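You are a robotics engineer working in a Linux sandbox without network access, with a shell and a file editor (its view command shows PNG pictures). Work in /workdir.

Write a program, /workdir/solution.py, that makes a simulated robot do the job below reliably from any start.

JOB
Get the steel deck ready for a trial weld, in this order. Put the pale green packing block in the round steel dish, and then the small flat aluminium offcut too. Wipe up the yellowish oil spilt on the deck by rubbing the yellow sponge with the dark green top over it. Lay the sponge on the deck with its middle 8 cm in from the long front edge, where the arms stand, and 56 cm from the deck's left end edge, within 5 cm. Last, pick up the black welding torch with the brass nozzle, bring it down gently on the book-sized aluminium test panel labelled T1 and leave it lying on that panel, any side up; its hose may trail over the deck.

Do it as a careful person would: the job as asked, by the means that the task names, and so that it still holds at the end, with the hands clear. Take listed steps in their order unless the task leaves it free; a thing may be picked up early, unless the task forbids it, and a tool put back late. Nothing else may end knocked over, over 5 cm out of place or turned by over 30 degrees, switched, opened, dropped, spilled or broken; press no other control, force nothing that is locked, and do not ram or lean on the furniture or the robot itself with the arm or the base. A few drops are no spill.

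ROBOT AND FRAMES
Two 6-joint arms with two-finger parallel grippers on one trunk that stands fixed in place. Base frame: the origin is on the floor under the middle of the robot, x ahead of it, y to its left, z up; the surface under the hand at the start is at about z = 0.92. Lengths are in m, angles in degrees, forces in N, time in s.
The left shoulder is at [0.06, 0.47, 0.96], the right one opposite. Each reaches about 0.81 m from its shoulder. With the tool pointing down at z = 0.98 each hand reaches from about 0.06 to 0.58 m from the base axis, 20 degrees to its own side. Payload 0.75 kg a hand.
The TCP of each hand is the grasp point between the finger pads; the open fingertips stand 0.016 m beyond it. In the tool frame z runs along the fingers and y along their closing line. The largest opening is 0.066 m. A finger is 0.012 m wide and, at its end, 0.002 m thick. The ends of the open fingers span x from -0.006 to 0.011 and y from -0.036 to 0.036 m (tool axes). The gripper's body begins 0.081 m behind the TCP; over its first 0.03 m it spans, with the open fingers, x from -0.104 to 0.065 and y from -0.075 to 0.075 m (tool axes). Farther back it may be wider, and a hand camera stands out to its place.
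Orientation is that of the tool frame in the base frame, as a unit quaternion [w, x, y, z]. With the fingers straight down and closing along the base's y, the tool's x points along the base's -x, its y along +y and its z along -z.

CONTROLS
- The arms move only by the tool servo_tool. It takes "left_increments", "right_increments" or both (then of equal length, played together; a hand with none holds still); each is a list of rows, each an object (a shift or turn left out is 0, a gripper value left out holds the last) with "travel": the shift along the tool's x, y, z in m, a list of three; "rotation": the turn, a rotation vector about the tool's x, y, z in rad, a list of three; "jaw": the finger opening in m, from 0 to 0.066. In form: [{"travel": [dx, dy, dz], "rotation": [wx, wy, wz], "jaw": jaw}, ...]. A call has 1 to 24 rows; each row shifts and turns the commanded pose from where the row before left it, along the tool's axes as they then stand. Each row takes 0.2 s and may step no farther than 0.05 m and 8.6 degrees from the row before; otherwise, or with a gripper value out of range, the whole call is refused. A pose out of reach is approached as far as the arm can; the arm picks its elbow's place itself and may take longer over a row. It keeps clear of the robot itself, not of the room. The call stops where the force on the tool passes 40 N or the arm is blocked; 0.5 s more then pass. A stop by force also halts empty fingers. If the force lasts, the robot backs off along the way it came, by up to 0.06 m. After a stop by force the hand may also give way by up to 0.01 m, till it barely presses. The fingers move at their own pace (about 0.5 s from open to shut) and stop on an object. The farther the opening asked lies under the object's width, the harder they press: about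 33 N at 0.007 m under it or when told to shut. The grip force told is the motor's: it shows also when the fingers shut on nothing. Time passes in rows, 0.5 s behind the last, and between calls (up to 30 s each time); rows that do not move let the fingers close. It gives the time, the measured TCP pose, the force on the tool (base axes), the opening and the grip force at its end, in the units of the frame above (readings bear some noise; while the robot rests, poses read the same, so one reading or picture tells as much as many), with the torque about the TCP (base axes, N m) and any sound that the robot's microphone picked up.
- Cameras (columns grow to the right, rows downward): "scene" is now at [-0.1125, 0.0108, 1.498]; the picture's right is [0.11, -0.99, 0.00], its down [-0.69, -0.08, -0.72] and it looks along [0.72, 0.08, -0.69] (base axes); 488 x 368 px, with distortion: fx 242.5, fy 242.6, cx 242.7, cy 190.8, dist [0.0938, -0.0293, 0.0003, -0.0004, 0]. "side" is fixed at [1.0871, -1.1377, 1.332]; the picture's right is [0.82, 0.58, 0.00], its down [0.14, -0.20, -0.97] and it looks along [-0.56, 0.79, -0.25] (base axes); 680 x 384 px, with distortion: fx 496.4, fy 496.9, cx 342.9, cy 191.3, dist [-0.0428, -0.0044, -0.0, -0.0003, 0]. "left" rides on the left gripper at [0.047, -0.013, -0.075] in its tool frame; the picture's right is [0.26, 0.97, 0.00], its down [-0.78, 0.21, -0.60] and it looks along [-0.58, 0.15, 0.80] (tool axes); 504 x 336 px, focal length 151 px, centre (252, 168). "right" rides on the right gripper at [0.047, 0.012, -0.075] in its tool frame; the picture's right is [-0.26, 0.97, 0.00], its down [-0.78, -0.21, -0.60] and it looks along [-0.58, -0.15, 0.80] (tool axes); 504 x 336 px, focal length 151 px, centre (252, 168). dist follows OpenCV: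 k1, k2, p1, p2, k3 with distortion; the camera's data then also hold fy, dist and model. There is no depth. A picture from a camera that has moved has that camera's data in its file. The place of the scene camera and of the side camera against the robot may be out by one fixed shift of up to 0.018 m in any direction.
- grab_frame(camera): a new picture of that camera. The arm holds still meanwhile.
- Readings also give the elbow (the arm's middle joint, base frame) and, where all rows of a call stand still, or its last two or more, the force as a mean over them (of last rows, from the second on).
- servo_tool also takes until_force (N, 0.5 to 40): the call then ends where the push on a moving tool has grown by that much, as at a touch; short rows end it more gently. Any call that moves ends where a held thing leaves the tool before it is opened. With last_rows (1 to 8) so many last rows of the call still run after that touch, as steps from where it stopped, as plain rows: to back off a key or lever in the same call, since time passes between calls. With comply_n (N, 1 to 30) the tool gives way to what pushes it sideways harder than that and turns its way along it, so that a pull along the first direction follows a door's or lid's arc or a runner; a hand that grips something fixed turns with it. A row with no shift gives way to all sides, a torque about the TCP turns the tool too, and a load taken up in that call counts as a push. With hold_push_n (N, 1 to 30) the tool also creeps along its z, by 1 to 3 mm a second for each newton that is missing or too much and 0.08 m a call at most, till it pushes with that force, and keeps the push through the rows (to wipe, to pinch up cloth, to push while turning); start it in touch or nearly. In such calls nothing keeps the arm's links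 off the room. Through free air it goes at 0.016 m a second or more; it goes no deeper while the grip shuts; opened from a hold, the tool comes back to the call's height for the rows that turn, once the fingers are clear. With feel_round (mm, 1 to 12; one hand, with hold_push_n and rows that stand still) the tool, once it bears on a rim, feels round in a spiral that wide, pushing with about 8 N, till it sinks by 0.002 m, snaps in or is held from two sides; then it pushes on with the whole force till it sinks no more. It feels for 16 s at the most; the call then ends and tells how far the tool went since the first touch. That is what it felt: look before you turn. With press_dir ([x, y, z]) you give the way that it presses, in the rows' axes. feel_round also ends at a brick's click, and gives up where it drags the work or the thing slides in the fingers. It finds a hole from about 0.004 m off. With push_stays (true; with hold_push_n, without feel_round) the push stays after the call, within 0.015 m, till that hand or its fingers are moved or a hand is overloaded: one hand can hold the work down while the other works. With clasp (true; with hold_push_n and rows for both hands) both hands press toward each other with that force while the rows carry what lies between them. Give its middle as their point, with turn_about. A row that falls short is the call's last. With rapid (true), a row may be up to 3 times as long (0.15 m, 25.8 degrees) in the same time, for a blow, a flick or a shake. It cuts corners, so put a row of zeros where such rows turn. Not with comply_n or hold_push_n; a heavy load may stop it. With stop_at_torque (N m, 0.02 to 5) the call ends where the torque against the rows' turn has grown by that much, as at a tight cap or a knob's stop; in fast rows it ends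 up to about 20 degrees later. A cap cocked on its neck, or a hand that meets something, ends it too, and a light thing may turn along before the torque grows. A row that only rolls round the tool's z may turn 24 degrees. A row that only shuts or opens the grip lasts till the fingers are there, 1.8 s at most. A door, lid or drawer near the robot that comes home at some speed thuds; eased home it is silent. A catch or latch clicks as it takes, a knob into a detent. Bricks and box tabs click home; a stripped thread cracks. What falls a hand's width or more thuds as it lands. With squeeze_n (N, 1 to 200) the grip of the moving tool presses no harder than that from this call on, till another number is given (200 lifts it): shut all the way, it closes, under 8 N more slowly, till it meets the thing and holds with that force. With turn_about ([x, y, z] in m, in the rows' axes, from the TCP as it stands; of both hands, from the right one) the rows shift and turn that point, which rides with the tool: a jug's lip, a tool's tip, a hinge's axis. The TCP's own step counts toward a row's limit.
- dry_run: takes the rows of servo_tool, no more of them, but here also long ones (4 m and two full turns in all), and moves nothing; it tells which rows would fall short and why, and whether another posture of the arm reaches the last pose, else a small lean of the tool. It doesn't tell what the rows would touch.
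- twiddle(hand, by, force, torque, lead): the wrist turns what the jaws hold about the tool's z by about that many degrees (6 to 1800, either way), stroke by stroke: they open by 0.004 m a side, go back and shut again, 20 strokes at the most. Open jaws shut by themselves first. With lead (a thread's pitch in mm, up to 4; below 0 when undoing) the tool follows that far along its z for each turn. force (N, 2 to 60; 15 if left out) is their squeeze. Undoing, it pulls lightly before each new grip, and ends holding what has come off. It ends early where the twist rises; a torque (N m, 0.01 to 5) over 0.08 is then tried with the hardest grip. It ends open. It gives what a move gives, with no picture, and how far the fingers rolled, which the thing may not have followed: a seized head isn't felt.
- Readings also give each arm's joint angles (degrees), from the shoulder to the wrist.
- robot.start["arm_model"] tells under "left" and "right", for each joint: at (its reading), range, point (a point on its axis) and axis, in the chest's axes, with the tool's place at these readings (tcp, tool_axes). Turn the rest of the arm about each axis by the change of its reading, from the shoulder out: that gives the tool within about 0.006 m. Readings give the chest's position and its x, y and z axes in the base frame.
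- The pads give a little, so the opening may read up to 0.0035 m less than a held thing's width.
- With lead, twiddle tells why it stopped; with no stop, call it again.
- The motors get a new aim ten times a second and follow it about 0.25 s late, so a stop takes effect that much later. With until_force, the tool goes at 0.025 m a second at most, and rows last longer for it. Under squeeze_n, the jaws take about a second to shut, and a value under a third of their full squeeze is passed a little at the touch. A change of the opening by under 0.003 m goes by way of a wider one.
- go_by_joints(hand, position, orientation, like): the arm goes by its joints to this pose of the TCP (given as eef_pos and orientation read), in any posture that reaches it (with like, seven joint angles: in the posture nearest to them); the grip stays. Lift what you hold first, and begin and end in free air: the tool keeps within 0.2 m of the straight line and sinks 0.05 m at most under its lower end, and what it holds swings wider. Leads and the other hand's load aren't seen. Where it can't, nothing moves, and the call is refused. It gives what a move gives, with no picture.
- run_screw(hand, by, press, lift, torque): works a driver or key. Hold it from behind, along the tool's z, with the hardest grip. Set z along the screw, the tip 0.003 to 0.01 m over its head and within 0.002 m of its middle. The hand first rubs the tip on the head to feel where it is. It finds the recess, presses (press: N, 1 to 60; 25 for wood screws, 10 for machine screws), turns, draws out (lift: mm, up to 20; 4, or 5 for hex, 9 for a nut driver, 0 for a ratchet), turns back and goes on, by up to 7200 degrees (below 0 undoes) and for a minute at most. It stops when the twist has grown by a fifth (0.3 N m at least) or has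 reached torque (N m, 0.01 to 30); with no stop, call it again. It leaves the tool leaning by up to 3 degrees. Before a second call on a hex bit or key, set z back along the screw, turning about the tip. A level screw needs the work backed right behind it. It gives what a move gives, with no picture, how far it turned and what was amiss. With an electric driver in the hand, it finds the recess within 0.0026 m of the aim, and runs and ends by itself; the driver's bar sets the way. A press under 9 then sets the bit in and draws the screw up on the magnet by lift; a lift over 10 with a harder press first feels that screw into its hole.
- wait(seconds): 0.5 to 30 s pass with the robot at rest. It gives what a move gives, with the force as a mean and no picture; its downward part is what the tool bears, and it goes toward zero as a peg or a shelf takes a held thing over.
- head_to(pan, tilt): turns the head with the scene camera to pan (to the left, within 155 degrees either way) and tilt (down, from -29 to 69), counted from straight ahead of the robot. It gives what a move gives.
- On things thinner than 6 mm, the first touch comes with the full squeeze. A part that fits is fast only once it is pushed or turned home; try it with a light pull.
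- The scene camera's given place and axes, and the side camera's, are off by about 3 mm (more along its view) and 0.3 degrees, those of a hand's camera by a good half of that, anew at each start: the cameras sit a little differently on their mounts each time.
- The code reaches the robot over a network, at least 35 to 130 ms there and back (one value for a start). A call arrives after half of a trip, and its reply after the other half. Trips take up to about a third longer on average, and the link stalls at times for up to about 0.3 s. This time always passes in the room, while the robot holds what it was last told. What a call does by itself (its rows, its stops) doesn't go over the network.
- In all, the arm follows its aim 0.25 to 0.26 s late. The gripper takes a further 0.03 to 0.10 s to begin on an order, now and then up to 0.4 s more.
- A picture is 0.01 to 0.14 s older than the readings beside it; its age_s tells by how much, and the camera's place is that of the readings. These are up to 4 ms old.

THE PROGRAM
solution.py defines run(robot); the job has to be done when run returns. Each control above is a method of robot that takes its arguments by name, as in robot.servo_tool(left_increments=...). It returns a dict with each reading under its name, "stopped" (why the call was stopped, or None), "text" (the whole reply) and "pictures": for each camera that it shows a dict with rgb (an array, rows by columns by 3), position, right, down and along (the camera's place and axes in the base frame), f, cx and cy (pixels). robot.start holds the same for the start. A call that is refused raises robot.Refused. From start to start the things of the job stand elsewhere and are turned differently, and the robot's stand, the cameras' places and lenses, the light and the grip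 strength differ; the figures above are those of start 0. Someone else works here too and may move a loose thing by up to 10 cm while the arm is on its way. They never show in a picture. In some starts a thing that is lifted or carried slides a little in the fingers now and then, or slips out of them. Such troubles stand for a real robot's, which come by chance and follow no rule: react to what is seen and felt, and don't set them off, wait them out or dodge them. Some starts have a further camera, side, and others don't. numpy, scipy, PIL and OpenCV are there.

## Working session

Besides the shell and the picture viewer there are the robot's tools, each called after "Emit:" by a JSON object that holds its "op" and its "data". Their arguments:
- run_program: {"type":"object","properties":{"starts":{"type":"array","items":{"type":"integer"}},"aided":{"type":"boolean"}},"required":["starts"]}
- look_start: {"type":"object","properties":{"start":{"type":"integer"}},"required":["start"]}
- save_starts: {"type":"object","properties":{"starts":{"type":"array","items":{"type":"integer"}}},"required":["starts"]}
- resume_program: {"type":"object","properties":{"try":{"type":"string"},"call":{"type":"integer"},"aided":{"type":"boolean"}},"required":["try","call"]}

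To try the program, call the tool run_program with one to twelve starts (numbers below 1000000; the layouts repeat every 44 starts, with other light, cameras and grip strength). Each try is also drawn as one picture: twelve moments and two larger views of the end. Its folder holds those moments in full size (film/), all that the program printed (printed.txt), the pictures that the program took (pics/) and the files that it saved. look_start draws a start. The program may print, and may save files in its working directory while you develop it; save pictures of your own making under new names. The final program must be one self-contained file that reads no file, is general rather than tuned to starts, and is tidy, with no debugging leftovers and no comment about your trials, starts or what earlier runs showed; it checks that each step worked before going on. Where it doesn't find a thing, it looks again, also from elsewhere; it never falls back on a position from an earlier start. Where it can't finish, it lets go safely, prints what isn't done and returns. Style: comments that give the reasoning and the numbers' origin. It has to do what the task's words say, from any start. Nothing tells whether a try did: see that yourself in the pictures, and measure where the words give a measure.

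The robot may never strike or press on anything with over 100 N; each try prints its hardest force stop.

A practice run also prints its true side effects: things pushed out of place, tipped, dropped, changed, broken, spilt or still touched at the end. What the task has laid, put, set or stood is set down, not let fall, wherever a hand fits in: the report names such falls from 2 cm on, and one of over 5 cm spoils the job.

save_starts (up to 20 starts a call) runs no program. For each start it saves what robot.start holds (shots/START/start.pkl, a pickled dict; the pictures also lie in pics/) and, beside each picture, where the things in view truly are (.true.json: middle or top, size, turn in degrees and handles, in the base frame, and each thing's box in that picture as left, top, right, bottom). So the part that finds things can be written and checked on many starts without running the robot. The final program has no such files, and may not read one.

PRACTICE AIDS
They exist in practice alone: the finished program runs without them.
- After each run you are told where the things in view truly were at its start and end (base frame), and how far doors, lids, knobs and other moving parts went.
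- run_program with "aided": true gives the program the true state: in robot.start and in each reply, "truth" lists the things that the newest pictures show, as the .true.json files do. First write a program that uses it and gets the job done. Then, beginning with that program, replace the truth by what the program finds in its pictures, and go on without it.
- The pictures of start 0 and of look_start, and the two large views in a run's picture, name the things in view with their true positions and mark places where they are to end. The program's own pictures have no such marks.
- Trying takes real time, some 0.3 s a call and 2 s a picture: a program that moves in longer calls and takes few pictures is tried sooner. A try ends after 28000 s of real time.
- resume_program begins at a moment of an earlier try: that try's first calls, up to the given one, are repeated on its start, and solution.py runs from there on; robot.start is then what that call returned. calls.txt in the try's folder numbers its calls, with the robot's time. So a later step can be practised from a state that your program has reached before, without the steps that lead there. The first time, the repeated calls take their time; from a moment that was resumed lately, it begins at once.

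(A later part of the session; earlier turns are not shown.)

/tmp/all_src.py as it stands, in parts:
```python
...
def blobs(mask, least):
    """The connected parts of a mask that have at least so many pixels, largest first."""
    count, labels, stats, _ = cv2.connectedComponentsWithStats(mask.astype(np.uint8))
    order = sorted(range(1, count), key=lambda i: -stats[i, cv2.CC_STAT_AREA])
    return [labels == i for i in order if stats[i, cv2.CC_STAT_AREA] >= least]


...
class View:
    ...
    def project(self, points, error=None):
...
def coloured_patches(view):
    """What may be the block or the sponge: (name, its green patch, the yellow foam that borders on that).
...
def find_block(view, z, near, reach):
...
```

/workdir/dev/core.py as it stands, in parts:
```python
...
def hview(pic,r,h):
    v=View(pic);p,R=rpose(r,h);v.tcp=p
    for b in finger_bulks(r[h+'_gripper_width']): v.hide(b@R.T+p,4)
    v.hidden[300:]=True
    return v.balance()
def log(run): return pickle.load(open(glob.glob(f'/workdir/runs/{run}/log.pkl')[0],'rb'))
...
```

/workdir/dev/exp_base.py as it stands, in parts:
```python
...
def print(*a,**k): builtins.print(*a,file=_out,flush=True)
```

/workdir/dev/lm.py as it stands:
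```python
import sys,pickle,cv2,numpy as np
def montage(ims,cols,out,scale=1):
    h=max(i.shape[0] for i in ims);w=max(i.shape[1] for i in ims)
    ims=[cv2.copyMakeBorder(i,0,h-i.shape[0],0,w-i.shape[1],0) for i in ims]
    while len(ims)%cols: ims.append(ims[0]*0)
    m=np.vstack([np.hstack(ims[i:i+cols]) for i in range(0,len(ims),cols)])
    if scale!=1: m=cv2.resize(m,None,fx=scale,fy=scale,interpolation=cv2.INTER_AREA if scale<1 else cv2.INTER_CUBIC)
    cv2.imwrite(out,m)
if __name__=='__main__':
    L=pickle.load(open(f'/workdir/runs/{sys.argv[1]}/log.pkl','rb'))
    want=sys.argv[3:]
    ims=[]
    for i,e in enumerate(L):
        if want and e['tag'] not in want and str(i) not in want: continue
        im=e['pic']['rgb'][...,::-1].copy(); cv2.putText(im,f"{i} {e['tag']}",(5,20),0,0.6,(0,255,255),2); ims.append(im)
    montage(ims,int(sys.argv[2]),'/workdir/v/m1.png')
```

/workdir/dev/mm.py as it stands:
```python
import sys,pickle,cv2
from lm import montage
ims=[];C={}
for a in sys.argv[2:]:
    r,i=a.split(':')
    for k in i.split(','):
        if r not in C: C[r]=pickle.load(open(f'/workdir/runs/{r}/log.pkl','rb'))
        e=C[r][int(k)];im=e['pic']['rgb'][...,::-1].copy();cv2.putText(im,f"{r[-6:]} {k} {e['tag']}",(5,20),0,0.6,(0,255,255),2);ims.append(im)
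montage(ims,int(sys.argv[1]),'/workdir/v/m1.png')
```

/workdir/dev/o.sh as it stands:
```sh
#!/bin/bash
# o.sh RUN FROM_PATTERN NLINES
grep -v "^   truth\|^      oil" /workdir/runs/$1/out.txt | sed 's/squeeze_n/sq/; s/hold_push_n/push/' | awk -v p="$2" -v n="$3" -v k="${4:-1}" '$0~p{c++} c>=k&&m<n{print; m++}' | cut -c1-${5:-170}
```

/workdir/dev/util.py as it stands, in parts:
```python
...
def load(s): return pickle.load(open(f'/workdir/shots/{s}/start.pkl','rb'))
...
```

```bash
cd /workdir; cat runs/022_start133/printed.txt | head -30; dev/o.sh 022_start133 "put_in_dish" 150 1 150
```

```text
Trying again: the left hand lost its grip
Trying again: the left hand lost its grip
Trying again: the block isn't where it was
Trying again: the block isn't where it was
Trying again: the block isn't where it was
Trying again: the block isn't where it was
Trying again: the block isn't where it was
Trying again: the block isn't where it was
Trying again: the block isn't where it was
Trying again: the block isn't where it was
Trying again: the block isn't where it was
Trying again: the block isn't where it was
Trying again: the block isn't where it was
Trying again: the block isn't where it was
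Trying again: the block isn't where it was
Trying again: the block isn't where it was
Trying again: the block isn't where it was
Trying again: the block isn't where it was
Trying again: the block isn't where it was
Not done: put the block in the dish
Not done: put the offcut in the dish
Not done: wipe up the oil and lay the sponge down
Not done: lay the torch on the panel
> put_in_dish block
> survey panel dish block
  #1 2.6 l10  [0.2724, 0.4707, 1.148] d[2, 1, -2] t[-0.6, 0.3] F[8, 0, 5] e97 j1,108 w=0.0659 g=0.0 
  #2 3.4 l0 {'position': [0.27, 0.47, 1.15]} [0.2719, 0.4703, 1.1477] d[2, 0, -2] t[-0.3, 0.5] F[3, 2, 2] e98 j0,108 w=0.0659 g=0.1 
  #3 5.8 r9  [0.2727, -0.4694, 1.1455] d[3, 1, -4] t[0.7, 0.7] F[7, 0, 1] e98 j1,108 w=0.0659 g=0.1 
  #4 6.7 r0 {'position': [0.27, -0.47, 1.15]} [0.272, -0.4707, 1.1457] d[2, -1, -4] t[-0.1, 0.8] F[1, -1, -3] e98 j-0,108 w=0.0659 g=0.0 
  #6 PIC 0 scene survey:panel
  #8 PIC 1 scene survey:panel
   known panelP(0.344,-0.182,0.920,78 w150) dishP(0.301,0.211,0.920,0) blockP(0.351,-0.248,0.942,79 w40) spongeP(0.530,0.338,0.920,112 w60) torchP(0.7
> take block .
  #9 14.9 r10  [0.3437, -0.2717, 1.044] d[-4, -5, -6] t[-0.7, 0.8] F[-11, -7, -6] e104 j12,76 w=0.0659 g=0.1 
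  #10 15.7 r1  [0.3467, -0.2694, 1.0319] d[-1, -3, 0] t[-0.1, 0.1] F[1, 1, 7] e106 j12,73 w=0.0659 g=0.1 
> sight right block
  #11 PIC 2 right sight:block
      find_block 0.81 P(0.350,-0.245,0.920,77 w40) [-1.2  0.2] -16.3
      find_block 0.96 P(0.351,-0.244,0.942,77 w40) [ 0.1 -0.4] 3.8
< sight P(0.351,-0.244,0.942,77 w40)
> close_in right G(block right p15 r0 o0) 1.378
  #12 17.0 r2  [0.3473, -0.2582, 1.0078] d[-1, -2, 0] t[-0.3, -0.0] F[2, -1, 6] e108 j11,68 w=0.0659 g=0.1 
  #13 17.8 r1  [0.3472, -0.2575, 1.0061] d[-1, -3, -2] t[-0.4, 0.0] F[-3, -4, 2] e109 j11,68 w=0.0659 g=0.1 
> sight right block
  #14 PIC 3 right sight:block
      find_block 0.75 P(0.349,-0.244,0.920,77 w40) [-0.6  0.3] -19.0
      find_block 0.97 P(0.350,-0.244,0.942,77 w40) [ 0.  -0.3] 2.2
< sight P(0.350,-0.244,0.942,77 w40)
  #15 19.2 r3  [0.3496, -0.2456, 0.9879] d[0, -2, 0] t[-0.2, 0.1] F[3, 0, 7] e110 j12,64 w=0.058 g=0.1 
  #16 20.1 r1  [0.3493, -0.2454, 0.9758] d[0, -2, 0] t[-0.2, 0.1] F[2, 0, 6] e111 j12,62 w=0.058 g=0.0 
  #17 21.0 r1  [0.3499, -0.2444, 0.9704] d[0, -1, 1] t[-0.3, -0.1] F[2, 0, 6] e112 j12,61 w=0.058 g=0.2 
  #18 21.8 r1  [0.35, -0.2446, 0.9655] d[0, -1, 0] t[-0.5, -0.1] F[3, 0, 7] e112 j12,60 w=0.058 g=0.0 
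  #19 22.6 r1  [0.3493, -0.2454, 0.9612] d[0, -2, -1] t[-0.4, -0.2] F[2, 1, 6] e113 j12,59 w=0.058 g=0.2 
  #20 23.4 r1  [0.3502, -0.2448, 0.959] d[1, -1, 1] t[-0.3, -0.2] F[2, 0, 11] e113 j12,58 w=0.0578 g=0.1 
  #21 24.3 r1  [0.3506, -0.2447, 0.9587] d[1, -1, 5] t[-0.2, -0.6] F[4, 0, 19] e114 j12,58 w=0.0573 g=0.2 
  #22 25.1 r1  [0.3504, -0.2447, 0.9588] d[1, -1, 1] t[-0.1, -0.5] F[1, 0, 9] e114 j12,58 w=0.0575 g=0.1 
  #23 27.5 r1 {'sq': 8} [0.3513, -0.2452, 0.9587] d[2, -1, 1] t[-0.1, -0.6] F[4, 0, 8] e114 j12,58 w=0.0391 g=9.0 
  #24 28.4 r1  [0.3513, -0.2452, 0.9587] d[2, -1, 1] t[-0.1, -0.6] F[4, 1, 7] e114 j12,58 w=0.0391 g=8.3 
< take (G(block right p15 r0 o0),5.642)
> stage G(block right p15 r0 o0) (0.072,0.04,0.016) .
> carry G(block right p15 r0 o0) P(0.270,0.040,0.920,90 w40)
  #25 30.4 r4  [0.3468, -0.2463, 0.9724] d[-3, -2, -15] t[-1.3, 1.8] F[-2, -1, -9] e110 j12,64 w=0.0391 g=8.8 
  #26 31.4 r2  [0.3474, -0.2454, 0.9872] d[-2, -2, -17] t[-1.4, 2.1] F[0, 0, -10] e108 j12,67 w=0.0391 g=8.1 
  #27 36.1 r20  [0.2686, 0.0321, 0.9882] d[0, -4, -9] t[-1.2, 0.3] F[-9, -23, -7] e62 j6,76 w=0.0391 g=8.6 
> set_down G(block right p15 r0 o0) P(0.270,0.040,0.920,90 w40)
  #28 37.7 r5  [0.2708, 0.0384, 0.9526] d[1, -2, -3] t[-1.0, 0.1] F[2, 4, 7] e66 j6,70 w=0.0389 g=8.2 
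  #29 38.5 r1  [0.2705, 0.0381, 0.9476] d[1, -2, -3] t[-1.0, 0.1] F[3, 4, 6] e66 j6,69 w=0.0389 g=8.3 
  #30 39.3 r1  [0.2709, 0.0387, 0.9437] d[1, -1, -3] t[-1.0, 0.1] F[1, 4, 6] e67 j6,69 w=0.0389 g=8.5 
  #31 40.2 r1  [0.271, 0.0389, 0.9401] d[1, -1, -3] t[-1.0, 0.1] F[2, 4, 6] e67 j6,68 w=0.0389 g=8.4 
  #32 41.0 r1  [0.2714, 0.0396, 0.9368] d[1, 0, -2] t[-0.8, -0.1] F[3, 4, 10] e67 j6,67 w=0.0389 g=8.0 
  #33 41.8 r1  [0.2715, 0.0396, 0.9367] d[2, 0, 2] t[-0.4, -0.2] F[6, 10, 18] e68 j6,67 w=0.0388 g=7.8 
  #34 42.6 r1  [0.2714, 0.0396, 0.9367] d[1, 0, -2] t[-0.4, -0.2] F[-2, -4, 6] e68 j6,67 w=0.0389 g=8.0 
  #35 44.5 r1 {'sq': 200} [0.2712, 0.0396, 0.9369] d[1, 0, -2] t[-0.4, -0.0] F[2, 3, 1] e68 j6,67 w=0.0428 g=0.2 
  #36 45.5 r1 {'sq': 200} [0.2707, 0.0397, 0.937] d[1, 0, -2] t[-0.5, 0.0] F[0, 3, 1] e68 j6,67 w=0.0477 g=0.0 
  #37 47.1 r5  [0.2691, 0.0393, 0.9662] d[-1, -1, -16] t[-1.5, 0.8] F[-8, -15, -6] e62 j7,74 w=0.0477 g=0.0 
  #38 48.1 r2  [0.2679, 0.0372, 0.9719] d[-1, 0, -25] t[-2.3, 1.2] F[-4, -7, -9] e61 j7,76 w=0.0477 g=0.0 
  #39 48.9 r1  [0.2672, 0.0349, 0.9745] d[0, 1, -31] t[-2.8, 1.4] F[-1, 2, -8] e60 j6,77 w=0.0477 g=0.0 
  #40 50.1 r2  [0.2675, 0.0308, 1.0039] d[-1, 3, -31] t[-2.8, 1.4] F[-1, 0, -9] e56 j6,82 w=0.0477 g=0.0 
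< put_in_dish False
> put_in_dish block
> survey panel dish block
  #41 51.2 r2  [0.2615, 0.016, 1.0402] d[1, 5, -25] t[-2.2, 1.2] F[5, 12, -1] e56 j6,86 w=0.0477 g=0.0 
  #42 54.4 r13  [0.2721, -0.4682, 1.1431] d[2, 2, -7] t[-0.1, 1.4] F[-2, 0, -10] e98 j-0,108 w=0.0658 g=0.0 
  #43 55.2 r0 {'position': [0.27, -0.47, 1.15]} [0.2721, -0.4698, 1.1439] d[2, 0, -6] t[-0.1, 1.4] F[1, -1, -4] e98 j-0,108 w=0.0658 g=0.2 
  #45 PIC 4 scene survey:panel
   known panelP(0.340,-0.181,0.920,78 w150) dishP(0.301,0.214,0.920,0) spongeP(0.529,0.342,0.920,111 w60) torchP(0.701,-0.317,0.920,-48 w36) nozzleP(0
> take block .
  #46 61.6 l11  [0.2709, 0.0552, 1.0438] d[1, 3, -6] t[0.8, 0.2] F[-10, 18, -9] e62 j-0,96 w=0.0659 g=0.1 
  #47 62.8 l3  [0.2773, 0.0416, 1.0097] d[2, 1, -1] t[0.5, 0.2] F[1, -6, 8] e64 j-0,91 w=0.0659 g=0.0 
> sight left block
  #48 PIC 5 left sight:block
      find_block 0.94 P(0.273,0.031,0.920,90 w40) [ 0.6 -0.1] 5.5
      find_block 0.53 P(0.273,0.028,0.942,90 w40) [-1.  -0.5] 26.1
      find_block 0.74 P(0.273,0.029,0.934,90 w40) [-0.4 -0.3] 18.7
< sight P(0.273,0.031,0.920,90 w40)
> close_in left G(block left p0 r0 o0) -1.533
  #49 64.2 l2  [0.2748, 0.0324, 0.9843] d[2, 2, -2] t[0.4, 0.1] F[4, -4, 6] e66 j-0,87 w=0.0659 g=0.0 
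  #50 65.0 l1  [0.2728, 0.031, 0.9822] d[2, 2, -4] t[0.6, 0.2] F[-2, 4, 2] e66 j-0,87 w=0.0659 g=0.1 
> sight left block
  #51 PIC 6 left sight:block
      find_block 0.95 P(0.273,0.032,0.920,89 w40) [ 1.4 -1.2] 5.4
      find_block 0.51 P(0.274,0.032,0.942,89 w40) [ 0.9 -2.1] 26.8
      find_block 0.79 P(0.269,0.026,0.934,90 w40) [-9.2  1.4] 8.2
< sight P(0.273,0.032,0.920,89 w40)
  #52 66.6 l3  [0.2732, 0.0324, 0.962] d[0, 0, -2] t[0.6, 0.3] F[2, -5, 7] e70 j0,84 w=0.058 g=0.0 
  #53 67.4 l1  [0.2729, 0.0333, 0.9507] d[0, 1, -1] t[0.6, 0.3] F[2, -4, 7] e71 j0,82 w=0.058 g=0.2 
  #54 68.3 l1  [0.2733, 0.0327, 0.9457] d[0, 1, -2] t[0.6, 0.3] F[1, -4, 6] e72 j0,81 w=0.058 g=0.0 
  #55 69.1 l1  [0.2735, 0.0322, 0.942] d[1, 0, -1] t[0.6, 0.3] F[2, -4, 7] e72 j0,80 w=0.058 g=0.1 
  #56 69.9 l1  [0.2733, 0.0328, 0.9374] d[0, 1, -2] t[0.6, 0.3] F[2, -5, 6] e73 j0,79 w=0.058 g=0.1 
  #57 70.7 l1  [0.2735, 0.0324, 0.9362] d[1, 0, 1] t[0.5, 0.3] F[5, -8, 14] e73 j0,79 w=0.0577 g=0.1 
  #58 71.5 l1  [0.2735, 0.0325, 0.9362] d[1, 0, -3] t[0.5, 0.2] F[0, 0, 7] e73 j0,79 w=0.0577 g=0.1 
  #59 73.8 l1 {'sq': 8} [0.274, 0.0326, 0.9357] d[1, 0, -4] t[0.6, 0.1] F[5, -8, 9] e73 j-0,79 w=0.0384 g=8.5 
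  #60 74.8 l1  [0.274, 0.0326, 0.9357] d[1, 0, -4] t[0.6, 0.1] F[4, -7, 10] e73 j-0,79 w=0.0384 g=8.6 
< take (G(block left p0 r0 o0),4.378)
> carry G(block left p0 r0 o0) P(0.311,0.226,0.934,-40 w40)
  #61 77.2 l8  [0.2734, 0.0327, 0.985] d[1, 1, -26] t[2.0, 0.9] F[5, -11, 6] e64 j-0,90 w=0.021 g=0.1 stopped in row 8 (left hand): the held thing lef
<! carry the left hand lost its grip
<! put_in_dish the left hand lost its grip
> let_go
  #62 78.4 l1 {'sq': 200} [0.2734, 0.0328, 0.9848] d[0, 0, 0] t[0.0, 0.0] F[0, -2, 0] e64 j-0,90 w=0.0659 g=0.1 
  #63 80.0 l5  [0.2669, 0.0451, 1.013] d[0, -1, -16] t[1.8, 0.8] F[-2, 1, -9] e62 j-0,96 w=0.0659 g=0.0 
  #64 81.0 l2  [0.2638, 0.0514, 1.0307] d[0, -1, -14] t[1.8, 0.8] F[-1, 3, -9] e60 j-0,99 w=0.0659 g=0.2 
  #65 82.1 l1  [0.2638, 0.0516, 1.033] d[0, 0, -12] t[1.5, 0.6] F[5, -10, -1] e60 j-0,99 w=0.04 g=0.0 
  #66 83.3 l3  [0.2636, 0.0521, 1.0751] d[-1, 2, 0] t[-0.2, -0.1] F[-9, 19, -12] e52 j-0,105 w=0.0659 g=0.1 
> put_in_dish block
> survey panel dish block
  #67 86.3 l12  [0.2707, 0.4708, 1.1445] d[1, 1, -5] t[-1.0, 1.1] F[1, 0, -10] e98 j1,108 w=0.0659 g=0.1 
  #68 87.2 l0 {'position': [0.27, 0.47, 1.15]} [0.2705, 0.4704, 1.145] d[1, 0, -5] t[-0.2, 1.0] F[-4, 2, -8] e98 j0,108 w=0.0659 g=0.1 
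  #70 PIC 7 scene survey:panel
   known panelP(0.342,-0.184,0.920,78 w150) dishP(0.298,0.208,0.920,0) spongeP(0.528,0.336,0.920,112 w60) torchP(0.699,-0.323,0.920,-48 w36) nozzleP(0
> take block .
  #71 93.7 l11  [0.2702, 0.0559, 1.0419] d[-1, 3, -8] t[0.9, 0.3] F[-10, 19, -10] e63 j-0,96 w=0.0659 g=0.0 
  #72 94.9 l3  [0.2779, 0.0406, 1.0095] d[-1, 1, -2] t[0.5, 0.0] F[2, -5, 8] e64 j-0,91 w=0.0659 g=0.1 
> sight left block
  #73 PIC 8 left sight:block
      find_block 0.93 P(0.281,0.035,0.920,91 w40) [ 1.2 -1.7] 5.9
      find_block 0.50 P(0.284,0.033,0.942,91 w40) [-0.2 -4. ] 26.3
      find_block 0.75 P(0.274,0.025,0.934,92 w40) [-11.6   1.1] 1.4
< sight P(0.281,0.035,0.920,91 w40)
> close_in left G(block left p0 r0 o0) -1.503
  #74 96.3 l2  [0.2808, 0.0366, 0.9842] d[0, 1, -2] t[0.6, 0.1] F[1, -5, 6] e66 j-0,87 w=0.0659 g=0.1 
> sight left block
  #75 PIC 9 left sight:block
      find_block 0.94 P(0.276,0.036,0.920,91 w40) [1.8 0.5] 5.7
      find_block 0.50 P(0.276,0.036,0.942,91 w40) [1.4 0.8] 27.3
      find_block 0.77 P(0.275,0.030,0.934,91 w40) [-10.3   1. ] 6.3
< sight P(0.276,0.036,0.920,91 w40)
  #76 98.0 l3  [0.2775, 0.0377, 0.9599] d[1, 1, -4] t[0.7, 0.3] F[3, -6, 6] e71 j-0,83 w=0.058 g=0.0 
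  #77 98.8 l1  [0.2776, 0.0371, 0.95] d[2, 1, -2] t[0.5, 0.2] F[2, -5, 6] e72 j-0,81 w=0.058 g=0.0 
  #78 99.6 l1  [0.2772, 0.0376, 0.946] d[1, 1, -2] t[0.5, 0.2] F[2, -4, 6] e73 j-0,80 w=0.058 g=0.1 
  #79 100.5 l1  [0.2775, 0.037, 0.9427] d[1, 1, -1] t[0.5, 0.2] F[3, -4, 7] e73 j-0,80 w=0.058 g=0.1 
  #80 101.3 l1  [0.2776, 0.0373, 0.9381] d[2, 1, -2] t[0.5, 0.2] F[2, -4, 6] e74 j-0,79 w=0.058 g=0.1 
  #81 102.2 l1  [0.2776, 0.0372, 0.9364] d[2, 1, 0] t[0.4, 0.1] F[5, -10, 14] e74 j-0,79 w=0.0578 g=0.1 
  #82 103.0 l1  [0.2775, 0.0373, 0.9365] d[1, 1, -4] t[0.5, 0.2] F[-2, 4, 5] e74 j-0,79 w=0.0578 g=0.0 
  #83 105.2 l1 {'sq': 8} [0.2771, 0.0372, 0.9359] d[1, 1, -4] t[0.5, 0.2] F[3, -4, 7] e74 j-0,79 w=0.0384 g=5.3 
  #84 106.0 l1  [0.2771, 0.0372, 0.9358] d[1, 1, -4] t[0.5, 0.2] F[2, -5, 8] e74 j-0,79 w=0.0384 g=5.2 
< take (G(block left p0 r0 o0),4.713)
> carry G(block left p0 r0 o0) P(0.308,0.220,0.934,-40 w40)
  #85 108.3 l8  [0.2764, 0.038, 0.9911] d[0, 2, -20] t[2.3, 1.0] F[-4, 10, -9] e64 j-0,91 w=0.0385 g=5.1 
  #86 109.3 l2  [0.2769, 0.0371, 1.0095] d[1, 1, -18] t[1.9, 0.8] F[-5, 13, -10] e60 j-0,94 w=0.0384 g=4.8 
  #87 111.8 l13  [0.2943, 0.1449, 1.0087] d[-14, -75, -6] t[1.5, 1.0] F[-10, 12, -7] e87 j-0,85 w=0.0323 g=0.1 stopped in row 10 (left hand): the held
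<! carry the left hand lost its grip
<! put_in_dish the left hand lost its grip
> let_go
  #88 112.9 l1 {'sq': 200} [0.2942, 0.1438, 1.0081] d[0, -1, -1] t[0.3, -0.0] F[-9, 13, -6] e87 j-0,85 w=0.0659 g=0.1 
  #89 114.5 l5  [0.2941, 0.1432, 1.0494] d[0, -2, -4] t[0.6, 0.3] F[-7, 11, -9] e79 j-0,93 w=0.0659 g=0.0 
  #90 115.5 l1  [0.2944, 0.1436, 1.0497] d[0, -1, -4] t[0.7, 0.1] F[-5, 9, -7] e79 j-0,93 w=0.0399 g=0.0 
  #91 116.5 l2  [0.2946, 0.1432, 1.0812] d[0, -1, -2] t[0.0, -0.0] F[-10, 13, -10] e73 j-0,99 w=0.0659 g=0.1 
> put_in_dish block
> survey panel dish block
  #92 119.0 l9  [0.2752, 0.4672, 1.1431] d[5, -3, -7] t[-0.3, 1.0] F[5, 0, -3] e98 j0,108 w=0.0659 g=0.1 
  #93 119.8 l0 {'position': [0.27, 0.47, 1.15]} [0.2732, 0.4696, 1.1438] d[3, 0, -6] t[-0.1, 1.3] F[3, 2, -2] e98 j0,108 w=0.0659 g=0.0 
  #95 PIC 10 scene survey:panel
```

```bash
cd /workdir; cat dev/t48.py; ls runs | sed 's/_.*//' | uniq -c; python3 dev/t48.py '022*' block | cut -c1-200
```

```text
import glob,re,sys
name=sys.argv[2]
for f in sorted(glob.glob(f'/workdir/runs/{sys.argv[1]}/out.txt')):
    L=open(f).read().split('\n');o=[];on=False
    for l in L:
        if l.startswith('> close_in') and f'G({name}' in l: on=True;ws=[];g=re.search(r'G\(\w+ (\w)\w+ (p-?\d+)',l).groups();shut=False;t0=None
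        elif on and l.startswith('  #') and ' w=' in l:
            w=float(re.search(r' w=([\d.]+)',l).group(1));gf=float(re.search(r' g=([\d.-]+)',l).group(1));t=float(l.split()[1])
            if 'squeeze_n' in l and not shut: shut=True;t0=t;g0=gf
            elif 'squeeze_n' in l: o.append(f"{g[0]}{g[1]} g{g0:.0f} {ws[0]*1000:.1f}>{min(ws)*1000:.1f}/{t-t0:.0f}s");on=False;continue
            if shut: ws.append(w)
        elif on and l.startswith('<!'):
            o.append(f"{g[0]}{g[1]} "+(f"g{g0:.0f} {ws[0]*1000:.1f}>{ws[-1]*1000:.1f}/{t-t0:.0f}s " if shut else '')+'**'+l.split()[-3]+l.split()[-1]);on=False
    print(f.split('/')[-2][:3],f.split('start')[-1][:-8],' | '.join(o))
      1 004
      3 005
      1 006
      1 007
      1 008
      2 009
      2 010
      3 011
      1 012
      2 013
     12 014
      6 015
      4 016
     12 017
     12 018
      3 019
      3 020
      6 021
     12 022
      4 023
      1 024
022 133 rp15 g9 39.1>38.8/17s | lp0 g8 38.4>21.0/3s **lostgrip | lp0 g5 38.4>32.3/7s **lostgrip
022 137 rp5 g9 38.0>38.0/14s | lp5 g8 38.8>38.8/15s
022 138 rp5 g7 39.1>38.9/16s | lp5 g9 38.8>38.6/16s
022 139 rp10 g8 38.8>38.8/16s | lp5 g9 39.1>39.1/15s
022 143 rp15 **blockmoved | rp15 g9 38.9>38.9/14s | lp0 g8 38.9>38.9/14s
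022 145 rp15 g6 38.9>28.8/4s **lostgrip | rp15 g6 38.9>38.9/15s | lp10 g9 39.2>38.9/18s
022 146 rp25 g7 39.1>38.9/17s
022 147 rp5 g6 39.4>38.7/14s | lp10 g5 39.1>35.7/17s
022 152 rp35 g7 38.4>37.7/17s
022 153 rp5 g5 39.2>39.1/15s | lp10 g8 38.2>20.0/3s **lostgrip | lp5 g9 38.3>38.0/16s
022 154 rp5 g8 39.1>38.8/17s | lp10 g8 37.6>33.7/14s
022 156 rp35 g7 38.7>38.5/20s
```

```bash
cd /workdir; dev/o.sh 022_start133 "PIC 10 scene" 40 1 220; cd dev; python3 mm.py 2 022_start133:10,11,12,13
```

```text
  #95 PIC 10 scene survey:panel
   known panelP(0.340,-0.191,0.920,78 w150) dishP(0.301,0.205,0.920,0) spongeP(0.529,0.332,0.920,111 w60) torchP(0.700,-0.327,0.920,-48 w36) nozzleP(0.551,-0.213,0.920,-2 w22) blockP(0.323,0.112,0.920,60 w40) corner P(0.
> drag_free block
  #96 125.4 l10  [0.3231, 0.1159, 1.0421] d[0, 4, -8] t[0.8, 0.7] F[-10, 15, -9] e71 j0,93 w=0.0659 g=0.1 
  #97 126.4 l2  [0.324, 0.1127, 1.0106] d[1, 1, -1] t[0.5, 0.3] F[3, -3, 7] e76 j0,87 w=0.0659 g=0.1 
> sight left block
  #98 PIC 11 left sight:block
      find_block 0.00 None
      find_block 0.00 None
      find_block 0.00 None
<! drag_free the block isn't where it was
<! put_in_dish the block isn't where it was
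> let_go
  #99 127.8 l1 {'sq': 200} [0.324, 0.113, 1.0091] d[1, 1, -3] t[0.5, 0.3] F[2, -3, 7] e76 j0,87 w=0.0659 g=0.1 
  #100 129.4 l5  [0.3227, 0.1139, 1.0503] d[-1, 2, -7] t[0.7, 0.6] F[-12, 16, -10] e68 j0,95 w=0.0659 g=0.1 
  #101 130.6 l1  [0.3228, 0.114, 1.0503] d[-1, 2, -7] t[0.8, 0.5] F[-11, 15, -8] e68 j0,95 w=0.0399 g=0.0 
  #102 131.8 l3  [0.3235, 0.1126, 1.0809] d[0, 1, -7] t[0.6, 0.4] F[-12, 16, -12] e61 j0,101 w=0.0659 g=0.2 
> put_in_dish block
> survey panel dish block
  #103 134.4 l10  [0.274, 0.4689, 1.1442] d[4, -1, -6] t[0.1, 1.1] F[6, 0, 0] e98 j-0,108 w=0.0659 g=0.0 
  #104 135.3 l0 {'position': [0.27, 0.47, 1.15]} [0.2734, 0.4701, 1.1443] d[3, 0, -6] t[0.1, 1.4] F[4, -1, -4] e98 j-0,108 w=0.0659 g=0.1 
  #106 PIC 12 scene survey:panel
   known panelP(0.340,-0.191,0.920,78 w150) dishP(0.301,0.205,0.920,0) spongeP(0.529,0.332,0.920,111 w60) torchP(0.701,-0.327,0.920,-48 w36) nozzleP(0.550,-0.213,0.920,-2 w22) blockP(0.323,0.112,0.920,59 w40) corner P(0.
> drag_free block
  #107 141.1 l10  [0.3223, 0.1151, 1.0429] d[-1, 3, -7] t[0.8, 0.5] F[-11, 15, -10] e70 j-0,94 w=0.0659 g=0.0 
  #108 142.1 l2  [0.3229, 0.1139, 1.0071] d[0, 2, -5] t[0.8, 0.5] F[4, -5, 7] e77 j-0,87 w=0.0659 g=0.0 
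> sight left block
  #109 PIC 13 left sight:block
      find_block 0.00 None
      find_block 0.00 None
      find_block 0.00 None
<! drag_free the block isn't where it was
<! put_in_dish the block isn't where it was
> let_go
  #110 143.4 l1 {'sq': 200} [0.3226, 0.114, 1.0063] d[-1, 2, -6] t[0.8, 0.5] F[4, -6, 7] e77 j-0,87 w=0.0659 g=0.1 
  #111 145.0 l5  [0.3227, 0.1138, 1.0496] d[-1, 2, -7] t[0.8, 0.5] F[-12, 16, -10] e68 j-0,95 w=0.0659 g=0.0 
  #112 146.0 l1  [0.3227, 0.1136, 1.0498] d[-1, 2, -7] t[0.8, 0.5] F[-4, 4, -2] e68 j-0,95 w=0.0399 g=0.0 
  #113 147.4 l3  [0.3233, 0.1126, 1.0807] d[0, 1, -6] t[0.6, 0.4] F[-13, 17, -12] e61 j-0,101 w=0.0659 g=0.0 
> put_in_dish block
> survey panel dish block
```

View /workdir/v/m1.png

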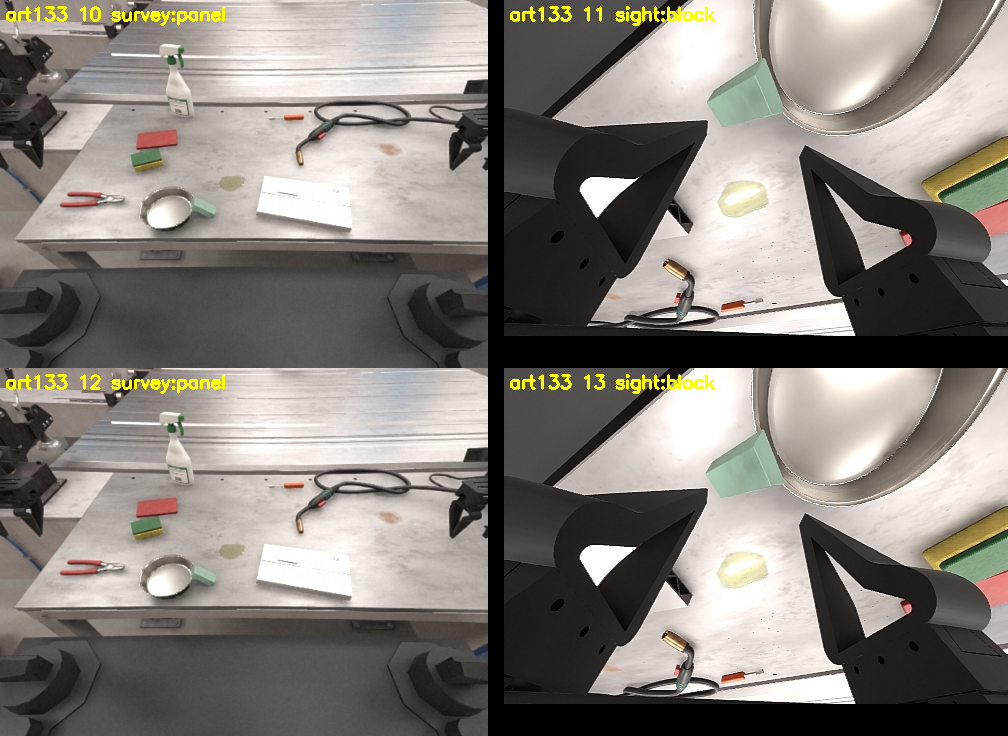

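```bash
cd /workdir; cat dev/core.py; cat dev/t47.py; cat dev/mm.py
```

```text
import glob,pickle,sys,json
_src=''.join(open(f).read() for f in sorted(glob.glob('/workdir/src/p*.py')))
open('/tmp/all_src.py','w').write(_src)
exec(compile(_src,'/tmp/all_src.py','exec'))
from lm import montage
from util import load,truth
np.set_printoptions(precision=3,suppress=True,linewidth=200)
def rpose(r,h):
    q=r[h+'_orientation']; return np.array(r[h+'_eef_pos']),Rotation.from_quat([q[1],q[2],q[3],q[0]]).as_matrix()
def hview(pic,r,h):
    v=View(pic);p,R=rpose(r,h);v.tcp=p
    for b in finger_bulks(r[h+'_gripper_width']): v.hide(b@R.T+p,4)
    v.hidden[300:]=True
    return v.balance()
def log(run): return pickle.load(open(glob.glob(f'/workdir/runs/{run}/log.pkl')[0],'rb'))
def bgr(v): return np.clip(v.rgb[...,::-1],0,255).astype(np.uint8).copy()
def dots(im,uv,c=(0,0,255),sc=1,r=1):
    for u,w in np.reshape(uv,(-1,2)):
        if abs(u)<3000 and abs(w)<3000: cv2.circle(im,(int(((u+.5)*sc-.5)*8),int(((w+.5)*sc-.5)*8)),int(8*r),c,-1,cv2.LINE_AA,3)
def poly(im,uv,c=(0,0,255),sc=1):
    cv2.polylines(im,[np.clip(((np.array(uv)+.5)*sc-.5)*8,-30000,30000).astype(np.int32)],True,c,1,cv2.LINE_AA,3)
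def hide_arm(v,r,h):
    p,R=rpose(r,h);cube=np.array([(x,y,z) for x in(-1,1) for y in(-1,1) for z in(-1,1)])
    ch=[SHOULDER[h],np.array(r[h+'_elbow']),p-.2*R[:,2]]
    for a,b in zip(ch,ch[1:]): v.hide(np.vstack([a+.035*cube,b+.035*cube]),1)
    v.hide(np.vstack([cube*(.065,.08,.06)+(-.02,0,-.14),cube*(.01,.04,0)+(0,0,.016)])@R.T+p,1)
def sview(pic,r):
    v=View(pic)
    for h in SIDES: hide_arm(v,r,h)
    return v.balance()
def scenes(pat='*',tags=None):
    for f in sorted(glob.glob(f'/workdir/runs/{pat}/log.pkl')):
        for i,e in enumerate(pickle.load(open(f,'rb'))):
            if e['cam']=='scene' and (tags is None or e['tag'] in tags): yield f.split('/')[-2]+f':{i}',sview(e['pic'],e['r']),e['truth']
def starts(rng=range(44)):
    for s in rng:
        d=load(s); yield str(s),sview(d['pictures']['scene'],d),truth(s)
from core import *
out=[]
for f in sorted(glob.glob(f'/workdir/runs/{sys.argv[1]}/log.pkl')):
    L=pickle.load(open(f,'rb'));run=f.split('/')[-2]
    for i,e in enumerate(L):
        if e['cam']=='scene' or 'block' not in e['tag']: continue
        t=[x for x in e['seen'] or [] if x['name']=='packing block']
        if not t: continue
        t=t[0];c=np.array(t['centre']);z=t['foot_top_z'][0]
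        zz=min((DECK_Z,PANEL_Z,DISH_FLOOR_Z),key=lambda a:abs(a-z))
        if abs(zz-z)>.004: continue
        v=hview(e['pic'],e['r'],e['cam'])
        s,p,err=find_block(v,zz,c,0.15)
        if p is None: print(run,i,'NONE',c);continue
        d=(p.point-c)[:2]*1000;dy=np.degrees(wrap(p.yaw-np.radians(t['yaw']),np.pi))
        out.append(s)
        if s<.8 or abs(dy)>8: print(run,i,'%.2f'%s,zz,d.round(0),'dyaw %.1f'%dy)
print(len(out),np.percentile(out,[0,5,25,50,75]))
import sys,pickle,cv2
from lm import montage
ims=[];C={}
for a in sys.argv[2:]:
    r,i=a.split(':')
    for k in i.split(','):
        if r not in C: C[r]=pickle.load(open(f'/workdir/runs/{r}/log.pkl','rb'))
        e=C[r][int(k)];im=e['pic']['rgb'][...,::-1].copy();cv2.putText(im,f"{r[-6:]} {k} {e['tag']}",(5,20),0,0.6,(0,255,255),2);ims.append(im)
montage(ims,int(sys.argv[1]),'/workdir/v/m1.png')
```

```bash
cd /workdir/dev; cat > t52.py <<'E'
from core import *
def stats(view):
    least = 8 if view.tcp is None else 40
    shade = np.maximum(view.value, 0.3)
    greenness = view.green / shade * ~view.hidden
    for patch in blobs(greenness > 0.065, least):
        strong = patch & (view.green >= np.median(view.green[patch]))
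        tint = np.median(view.yellow[strong]) / np.median(view.green[strong])
        yield patch,tint,np.median(greenness[strong])
if __name__=='__main__':
    rows=[]
    for f in sorted(glob.glob('/workdir/runs/0[12][0-9]*/log.pkl')):
        run=f.split('/')[-2]
        if run[:3] not in('017','018','021','022'): continue
        L=pickle.load(open(f,'rb'))
        for i,e in enumerate(L):
            if e['cam']=='scene': continue
            v=None
            for nm in('packing block','sponge'):
                if ('block' if nm[0]=='p' else 'sponge') not in e['tag']: continue
                t=[x for x in e['seen'] or [] if nm in x['name']]
                if not t: continue
                v=v or hview(e['pic'],e['r'],e['cam'])
                c=v.project(np.array(t[0]['centre']))
                best=None
                for patch,tint,depth in stats(v):
                    d=np.linalg.norm(np.argwhere(patch)[:,::-1]-c,axis=1).min()
                    if d<12 and (best is None or patch.sum()>best[0]): best=(patch.sum(),tint,depth,np.median(v.value[patch]))
                if best: rows.append((nm[0],run,i)+best)
    pickle.dump(rows,open('/tmp/rows.pkl','wb'))
    for k in 'ps':
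        R=[r for r in rows if r[0]==k];A=np.array([r[4:] for r in R])
        print(k,len(R));print(np.percentile(A,[0,1,5,50,95,99,100],axis=0))
        if k=='p':
            for r in R:
                if not(.25<r[4]<.62 and .09<r[5]<.24): print(r)
E
time python3 t52.py
```

```text
p 306
[[0.379 0.135 0.529]
 [0.389 0.141 0.622]
 [0.415 0.149 0.738]
 [0.486 0.174 0.995]
 [0.533 0.188 1.127]
 [0.592 0.196 1.161]
 [0.634 0.199 1.205]]
('p', '017_start130', 6, np.int64(3164), np.float32(0.62342465), np.float32(0.17908314), np.float32(0.7280048))
('p', '018_start69', 4, np.int64(6852), np.float32(0.62466663), np.float32(0.15952049), np.float32(0.66833943))
('p', '022_start147', 7, np.int64(3453), np.float32(0.6338194), np.float32(0.17942716), np.float32(0.6433465))
s 248
[[-0.946  0.134  0.274]
 [ 0.716  0.144  0.436]
 [ 0.744  0.166  0.468]
 [ 0.802  0.287  0.578]
 [ 0.857  0.336  0.835]
 [ 0.87   0.35   0.871]
 [ 0.885  0.357  0.914]]
real	0m22.912s
user	0m19.632s
sys	0m1.235s
```

```bash
cd /workdir/dev; cat > t53.py <<'E'
from t52 import *
L=log('022_start133')
for i in (11,13):
    e=L[i];v=hview(e['pic'],e['r'],e['cam'])
    print([x for x in e['seen'] if 'block' in x['name']])
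    for p,t,d in stats(v): print(p.sum(),np.argwhere(p).mean(0),t,d)
    print([(n,p.sum(),f.sum()) for n,p,f in coloured_patches(v)])
    for z in (DECK_Z,DISH_FLOOR_Z,PANEL_Z):
        s,p,err=find_block(v,z,np.array([.323,.112,.92]),0.13);print(s,p and p.point,p and p.yaw,err)
E
python3 t53.py
```

```text
[{'name': 'packing block', 'centre': [0.302, 0.116, 0.949], 'size': [0.072, 0.04, 0.016], 'yaw': 89.0, 'tilt': 40, 'foot_top_z': [0.92, 0.979]}]
3245 [ 96.358 242.648] 0.5128076 0.18142611
2079 [189.395 474.749] 0.8244247 0.22701582
[('block', np.int64(3216), np.int64(0)), ('sponge', np.int64(2053), np.int64(1889)), ('sponge', np.int64(0), np.int64(1889))]
0.0 None None None
0.0 None None None
0.0 None None None
[{'name': 'packing block', 'centre': [0.302, 0.116, 0.949], 'size': [0.072, 0.04, 0.016], 'yaw': 89.0, 'tilt': 40, 'foot_top_z': [0.92, 0.979]}]
3279 [ 99.644 241.582] 0.5071874 0.18236032
2000 [191.394 475.844] 0.81362194 0.22435975
[('block', np.int64(3251), np.int64(0)), ('sponge', np.int64(1982), np.int64(1881)), ('sponge', np.int64(0), np.int64(1881))]
0.0 None None None
0.0 None None None
0.0 None None None
```

```bash
cd /workdir; for b in 014 015 016 017 018 019 020 021; do python3 dev/t48.py "$b*" block | cut -c1-220; done; ls dev/e*.py; head -30 dev/e1[012].py
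```

```text
014 44 rp0 g6 38.5>38.5/14s | lp15 g6 38.9>38.9/15s
014 46 rp35 g7 38.9>27.8/12s **lostgrip | lp5 g8 39.3>39.3/14s
014 47 rp0 g8 39.2>28.3/9s **lostgrip | rp0 g9 39.2>28.3/7s **lostgrip | rp0 **blockmoved | rp0 g8 39.2>39.2/14s | lp20 g4 38.6>26.9/4s **lostgrip | lp15 g7 38.4>38.4/15s
014 48 rp30 g5 38.6>38.4/19s
014 52 rp0 **blockmoved | rp0 g7 39.4>39.4/18s | lp0 g6 38.7>38.4/16s
014 54 rp0 g7 39.2>39.2/17s | lp10 g5 38.5>38.5/15s
014 60 rp0 g7 38.4>20.8/4s **lostgrip | rp0 g7 38.2>35.7/4s **lostgrip | rp0 g6 38.6>38.4/17s | lp15 g7 31.3>19.5/2s **lostgrip | lp15 g6 31.9>18.7/2s **lostgrip | lp15 g6 22.3>21.6/2s | lp15 g5 17.4>15.8/2s | lp20 g6 17
014 61 rp30 g8 38.9>38.9/21s
014 67 rp0 g7 38.9>38.9/17s | lp10 g7 38.3>37.0/12s
014 71 rp25 g5 39.2>38.9/18s
014 74 rp25 g6 38.9>38.8/21s
014 87 rp0 g8 39.2>39.2/15s | lp15 g7 38.5>38.1/12s
015 46 
015 52 
015 54 
015 60 
015 67 
015 87 
016 4 
016 48 
016 71 
016 9 
017 104 rp0 g6 38.7>38.7/1s **thedown | rp0 g7 38.5>38.5/1s **thedown | rp5 g5 38.5>38.5/1s **thedown | rp5 g6 38.9>38.9/1s **thedown | rp10 g8 38.3>38.3/1s **thedown | rp10 g8 38.5>38.5/15s | lp15 g5 39.2>38.7/18s
017 105 rp30 g7 39.1>38.8/20s
017 111 rp0 g7 39.1>39.1/16s | lp10 g7 38.5>38.0/13s
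017 115 rp25 g8 39.0>38.7/16s
017 118 
017 130 rp0 g6 38.8>38.8/14s | lp10 g7 39.1>36.9/18s
017 131 rp35 g7 39.1>39.1/17s
017 88 rp0 g7 38.9>38.6/15s | lp15 g6 39.1>38.9/18s
017 90 rp35 g5 39.2>28.6/12s **lostgrip | rp35 g8 38.5>38.3/16s
017 91 rp0 **blockmoved | rp0 g7 39.2>39.1/16s | lp20 g6 38.6>38.5/15s
017 96 rp0 g8 39.3>29.5/13s | lp5 g7 39.3>39.1/16s
017 98 rp0 g9 38.9>38.9/17s | lp10 **blockmoved | lp0 g7 38.9>38.6/14s
018 104 rp20 g6 38.5>27.7/8s **lostgrip | lp5 g7 63.4>63.2/1s **ofblock | lp5 g6 64.4>64.4/1s **ofblock | lp5 g7 62.6>62.6/1s **ofblock | lp20 g9 38.9>27.4/8s **lostgrip
018 105 rp30 g7 39.2>38.9/19s
018 118 rp30 g7 39.2>38.9/24s
018 130 rp5 g6 39.1>38.8/14s | lp5 g6 39.1>38.8/17s
018 56 rp10 g7 39.1>39.1/14s | lp15 g6 37.9>37.8/16s
018 62 rp20 g8 38.9>38.9/17s
018 69 rp35 g8 39.0>38.7/18s
018 75 rp5 g7 39.3>39.1/14s | lp10 g7 39.1>38.9/15s
018 80 rp30 g7 38.3>36.7/22s
018 83 rp10 g8 38.8>38.8/15s | lp20 g6 38.8>38.5/17s
018 91 rp40 g6 39.1>38.8/22s
018 98 rp5 **blockmoved | rp40 g6 38.6>38.6/20s
019 104 rp0 g9 38.3>35.6/40s | rp10 g5 38.5>38.2/41s | rp10 g13 38.0>36.7/41s | rp5 g8 38.2>37.3/41s | rp5 g4 38.9>38.2/20s **lostgrip | rp0 g12 38.3>38.0/39s | rp5 g19 38.7>38.5/40s
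019 105 rp0 g6 39.3>38.9/36s | rp0 **blockmoved | rp15 g12 38.5>38.4/36s | rp0 g7 39.5>39.3/35s | rp0 g3 39.8>39.5/35s | rp0 g12 39.2>39.1/36s | rp0 g21 39.1>39.1/35s
019 47 rp0 g8 39.2>27.4/8s **lostgrip | rp0 g6 39.2>39.5/2s **lostgrip | rp0 g13 38.9>23.2/30s **lostgrip | rp0 g9 39.2>37.5/35s | rp0 g3 39.8>39.5/37s | rp0 g13 39.2>38.9/37s | rp0 g19 38.9>38.6/34s
020 104 rp0 g9 38.3>38.3/2s | rp0 g7 38.3>38.3/2s | rp0 **blockmoved | rp15 g8 38.3>38.3/2s | rp0 g8 38.9>38.9/2s | rp0 g9 38.5>38.5/2s | rp0 g7 35.6>35.6/2s | rp15 g7 35.5>35.5/2s
020 47 rp0 g5 39.2>39.2/2s | rp0 g8 39.5>39.5/2s | rp0 g8 39.2>39.2/2s | rp0 g7 39.2>39.2/2s | rp0 g5 38.1>38.1/2s | rp0 g9 38.9>38.9/2s | rp0 g5 37.5>37.5/2s | rp0 g9 36.1>36.1/2s
020 90 rp0 g8 39.2>39.2/2s | rp0 g9 38.9>38.9/2s | rp0 g5 37.6>37.6/2s | rp0 g4 38.9>38.9/2s | rp0 g7 38.7>38.7/2s | rp0 g6 38.9>38.9/2s | rp0 g8 35.6>35.6/2s | rp0 g8 36.1>36.1/2s
021 0 rp10 g8 38.4>38.4/14s | lp10 g10 0.0>0.0/1s **ofblock | lp30 g5 39.2>60.0/10s **lostgrip | lp0 g7 39.2>28.4/3s **lostgrip | lp0 g8 39.2>39.2/13s
021 16 rp25 g6 38.4>38.4/15s | lp10 g6 39.1>60.0/8s **lostgrip | lp15 g6 37.4>60.2/8s **lostgrip
021 19 rp40 g5 39.3>60.4/12s **lostgrip | lp15 g8 37.2>60.1/8s **lostgrip | lp0 g7 36.7>36.4/13s
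021 3 rp5 g7 39.2>38.9/15s | lp15 g7 38.7>59.6/8s **lostgrip | lp5 g7 38.7>59.6/6s **lostgrip | lp15 g6 37.6>37.4/14s
021 4 rp30 g7 38.5>60.3/10s **lostgrip | rp30 g6 38.5>60.3/8s **lostgrip | lp0 g6 36.6>36.6/15s
021 9 rp20 g8 38.5>38.5/12s | lp0 g8 38.7>27.0/3s **lostgrip | lp0 g8 38.7>59.7/8s **lostgrip | lp0 g7 38.7>27.2/8s **lostgrip | lp0 **blockmoved | lp0 **blockmoved | lp15 g8 38.2>21.5/3s **lostgrip | lp0 **blockmoved | 
dev/e10.py
dev/e11.py
dev/e12.py
dev/e13.py
dev/e14.py
dev/e2.py
dev/e3.py
dev/e4.py
dev/e5.py
dev/e6.py
dev/e7.py
dev/ed.py
dev/exp_base.py
==> dev/e10.py <==
def run(robot):
    job=Job(robot)
    def rep(tag,arm):
        job.head_view();T=robot.truth
        n=np.array(T['gas nozzle']['centre']);t=T['welding torch']
        print(tag,'tcp',arm.point.round(3),'noz',n,'dz',round(n[2]-arm.point[2],3),'torch',t['centre'],t['yaw'],t['tilt'],'pan',T['aluminium test panel']['centre'][:2],'w',arm.jaw,'Tq',arm.reading[arm.side+'_torque'])
    job.survey('panel','torch','nozzle');rep('start',job.arms['right'])
    job.draw_torch_near()
    job.survey('panel','torch','nozzle');rep('pulled',job.arms['right'])
    grip=job.take('torch',lambda g:0.0);arm=job.arms[grip.side];print(_f(grip));rep('gripped',arm)
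    z0=arm.point[2]
    for dz in(.02,.04,.07,.10):
        arm.rise(z0+dz,.01);rep('up',arm)
    robot.wait(seconds=3);rep('wait',arm)
    arm.go(arm.point+(-.1,0,.01),stride=.015);rep('moved',arm)
    arm.go(arm.point+(0,0,.01),turn(-.6*UP)@arm.axes,stride=.015);rep('turned',arm)

==> dev/e11.py <==
def run(robot):
    job=Job(robot)
    job.survey('corner','sponge');home=None
    for k in range(8):
        pitch=(35,45,35,50,35,45,40,35)[k]
        HOLDS['sponge']=HOLDS['sponge']._replace(pitches=(pitch,pitch))
        try:
            try: grip=job.take('sponge',lambda g:0.0).squared()
            except Setback as e:
                if 'reach' not in str(e): raise
                HOLDS['sponge']=HOLDS['sponge']._replace(pitches=(35,55));grip=job.take('sponge',lambda g:0.0).squared()
            arm=job.arms[grip.side];g0=arm.grip_force;n=[0];o=arm.open_to
            def ot(j):
                n[0]+=1
                if n[0]==1 and k%2: arm.rise(arm.point[2]+0.012,0.004)
                o(j)
            arm.open_to=ot
            if home is None:
                job.stage(grip,job.held_size,lambda g:10*float(g.side!='left'));home=job.known['sponge']
            else:
                p=Pose(home.point,facing(grip.side,home).yaw+0.2*(k%3-1),job.held_size)
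                job.carry(grip,p);job.set_down(grip,p)
            del arm.open_to
            job.head_view()
            print(k,_f(grip),'g',g0,'air' if k%2 else 'deck','opens',n[0],robot.truth['sponge']['centre'],robot.n)
        except Setback as e:
            print(k,pitch,'SETBACK',e,robot.n);job.let_go();job.survey('sponge');print('   ',_f(job.known['sponge']))
            if job.known['sponge'].size==SPONGE_ON_SIDE:
                job.nudge_sponge();job.survey('sponge');print('   righted',_f(job.known['sponge']))

==> dev/e12.py <==
_shut=Arm.shut
UPBY=[0.0]
def shut2(self,jaw,squeeze,thing):
    z=self.point[2]
    for _ in range(10):
        if self.point[2]>z+UPBY[0]-0.0005: break
        self.shift(0.003*UP)
    _shut(self,jaw,8,thing); w=self.jaw
    self.set_jaw(jaw,squeeze_n=squeeze); self.set_jaw(jaw)
    print('   up %.1f w %.1f -> %.1f g %.1f'%((self.point[2]-z)*1000,w*1000,self.jaw*1000,self.grip_force))
Arm.shut=shut2
def run(robot):
    job=Job(robot)
    for sq,up in ((20,0),(20,0),(20,0),(20,0),(200,0),(200,0),(20,0.002),(200,0.002)):
        HOLDS['block']=HOLDS['block']._replace(squeeze=sq);UPBY[0]=up
        try:
            job.survey('panel','dish','block')
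            grip,_=job.take('block')
            arm=job.arms[grip.side];t0=arm.reading['clock'];ws=[arm.jaw]
            P=job.known['panel'];yaw=arm.yaw
            try:
                for k in range(10):
                    job.carry(grip,Pose(P.place((0.035*(-1)**k,-0.0,PANEL_SIZE[2])),yaw+0.5*(-1)**k,BLOCK_SIZE),0.015);ws.append(arm.jaw)
                pose=Pose(P.place((-0.06 if P.local(np.array(robot.truth['aluminium offcut']['centre']))[0]>0 else 0.06,0,PANEL_SIZE[2])),yaw,BLOCK_SIZE);job.carry(grip,pose);job.set_down(grip,pose)
            finally:
                print('sq',sq,'p%.0f'%np.degrees(grip.pitch),'%.0fs'%(arm.reading['clock']-t0),np.round(np.array(ws+[arm.jaw])*1000,1).tolist())
        except Setback as e:
            print('sq',sq,e);job.let_go()
```

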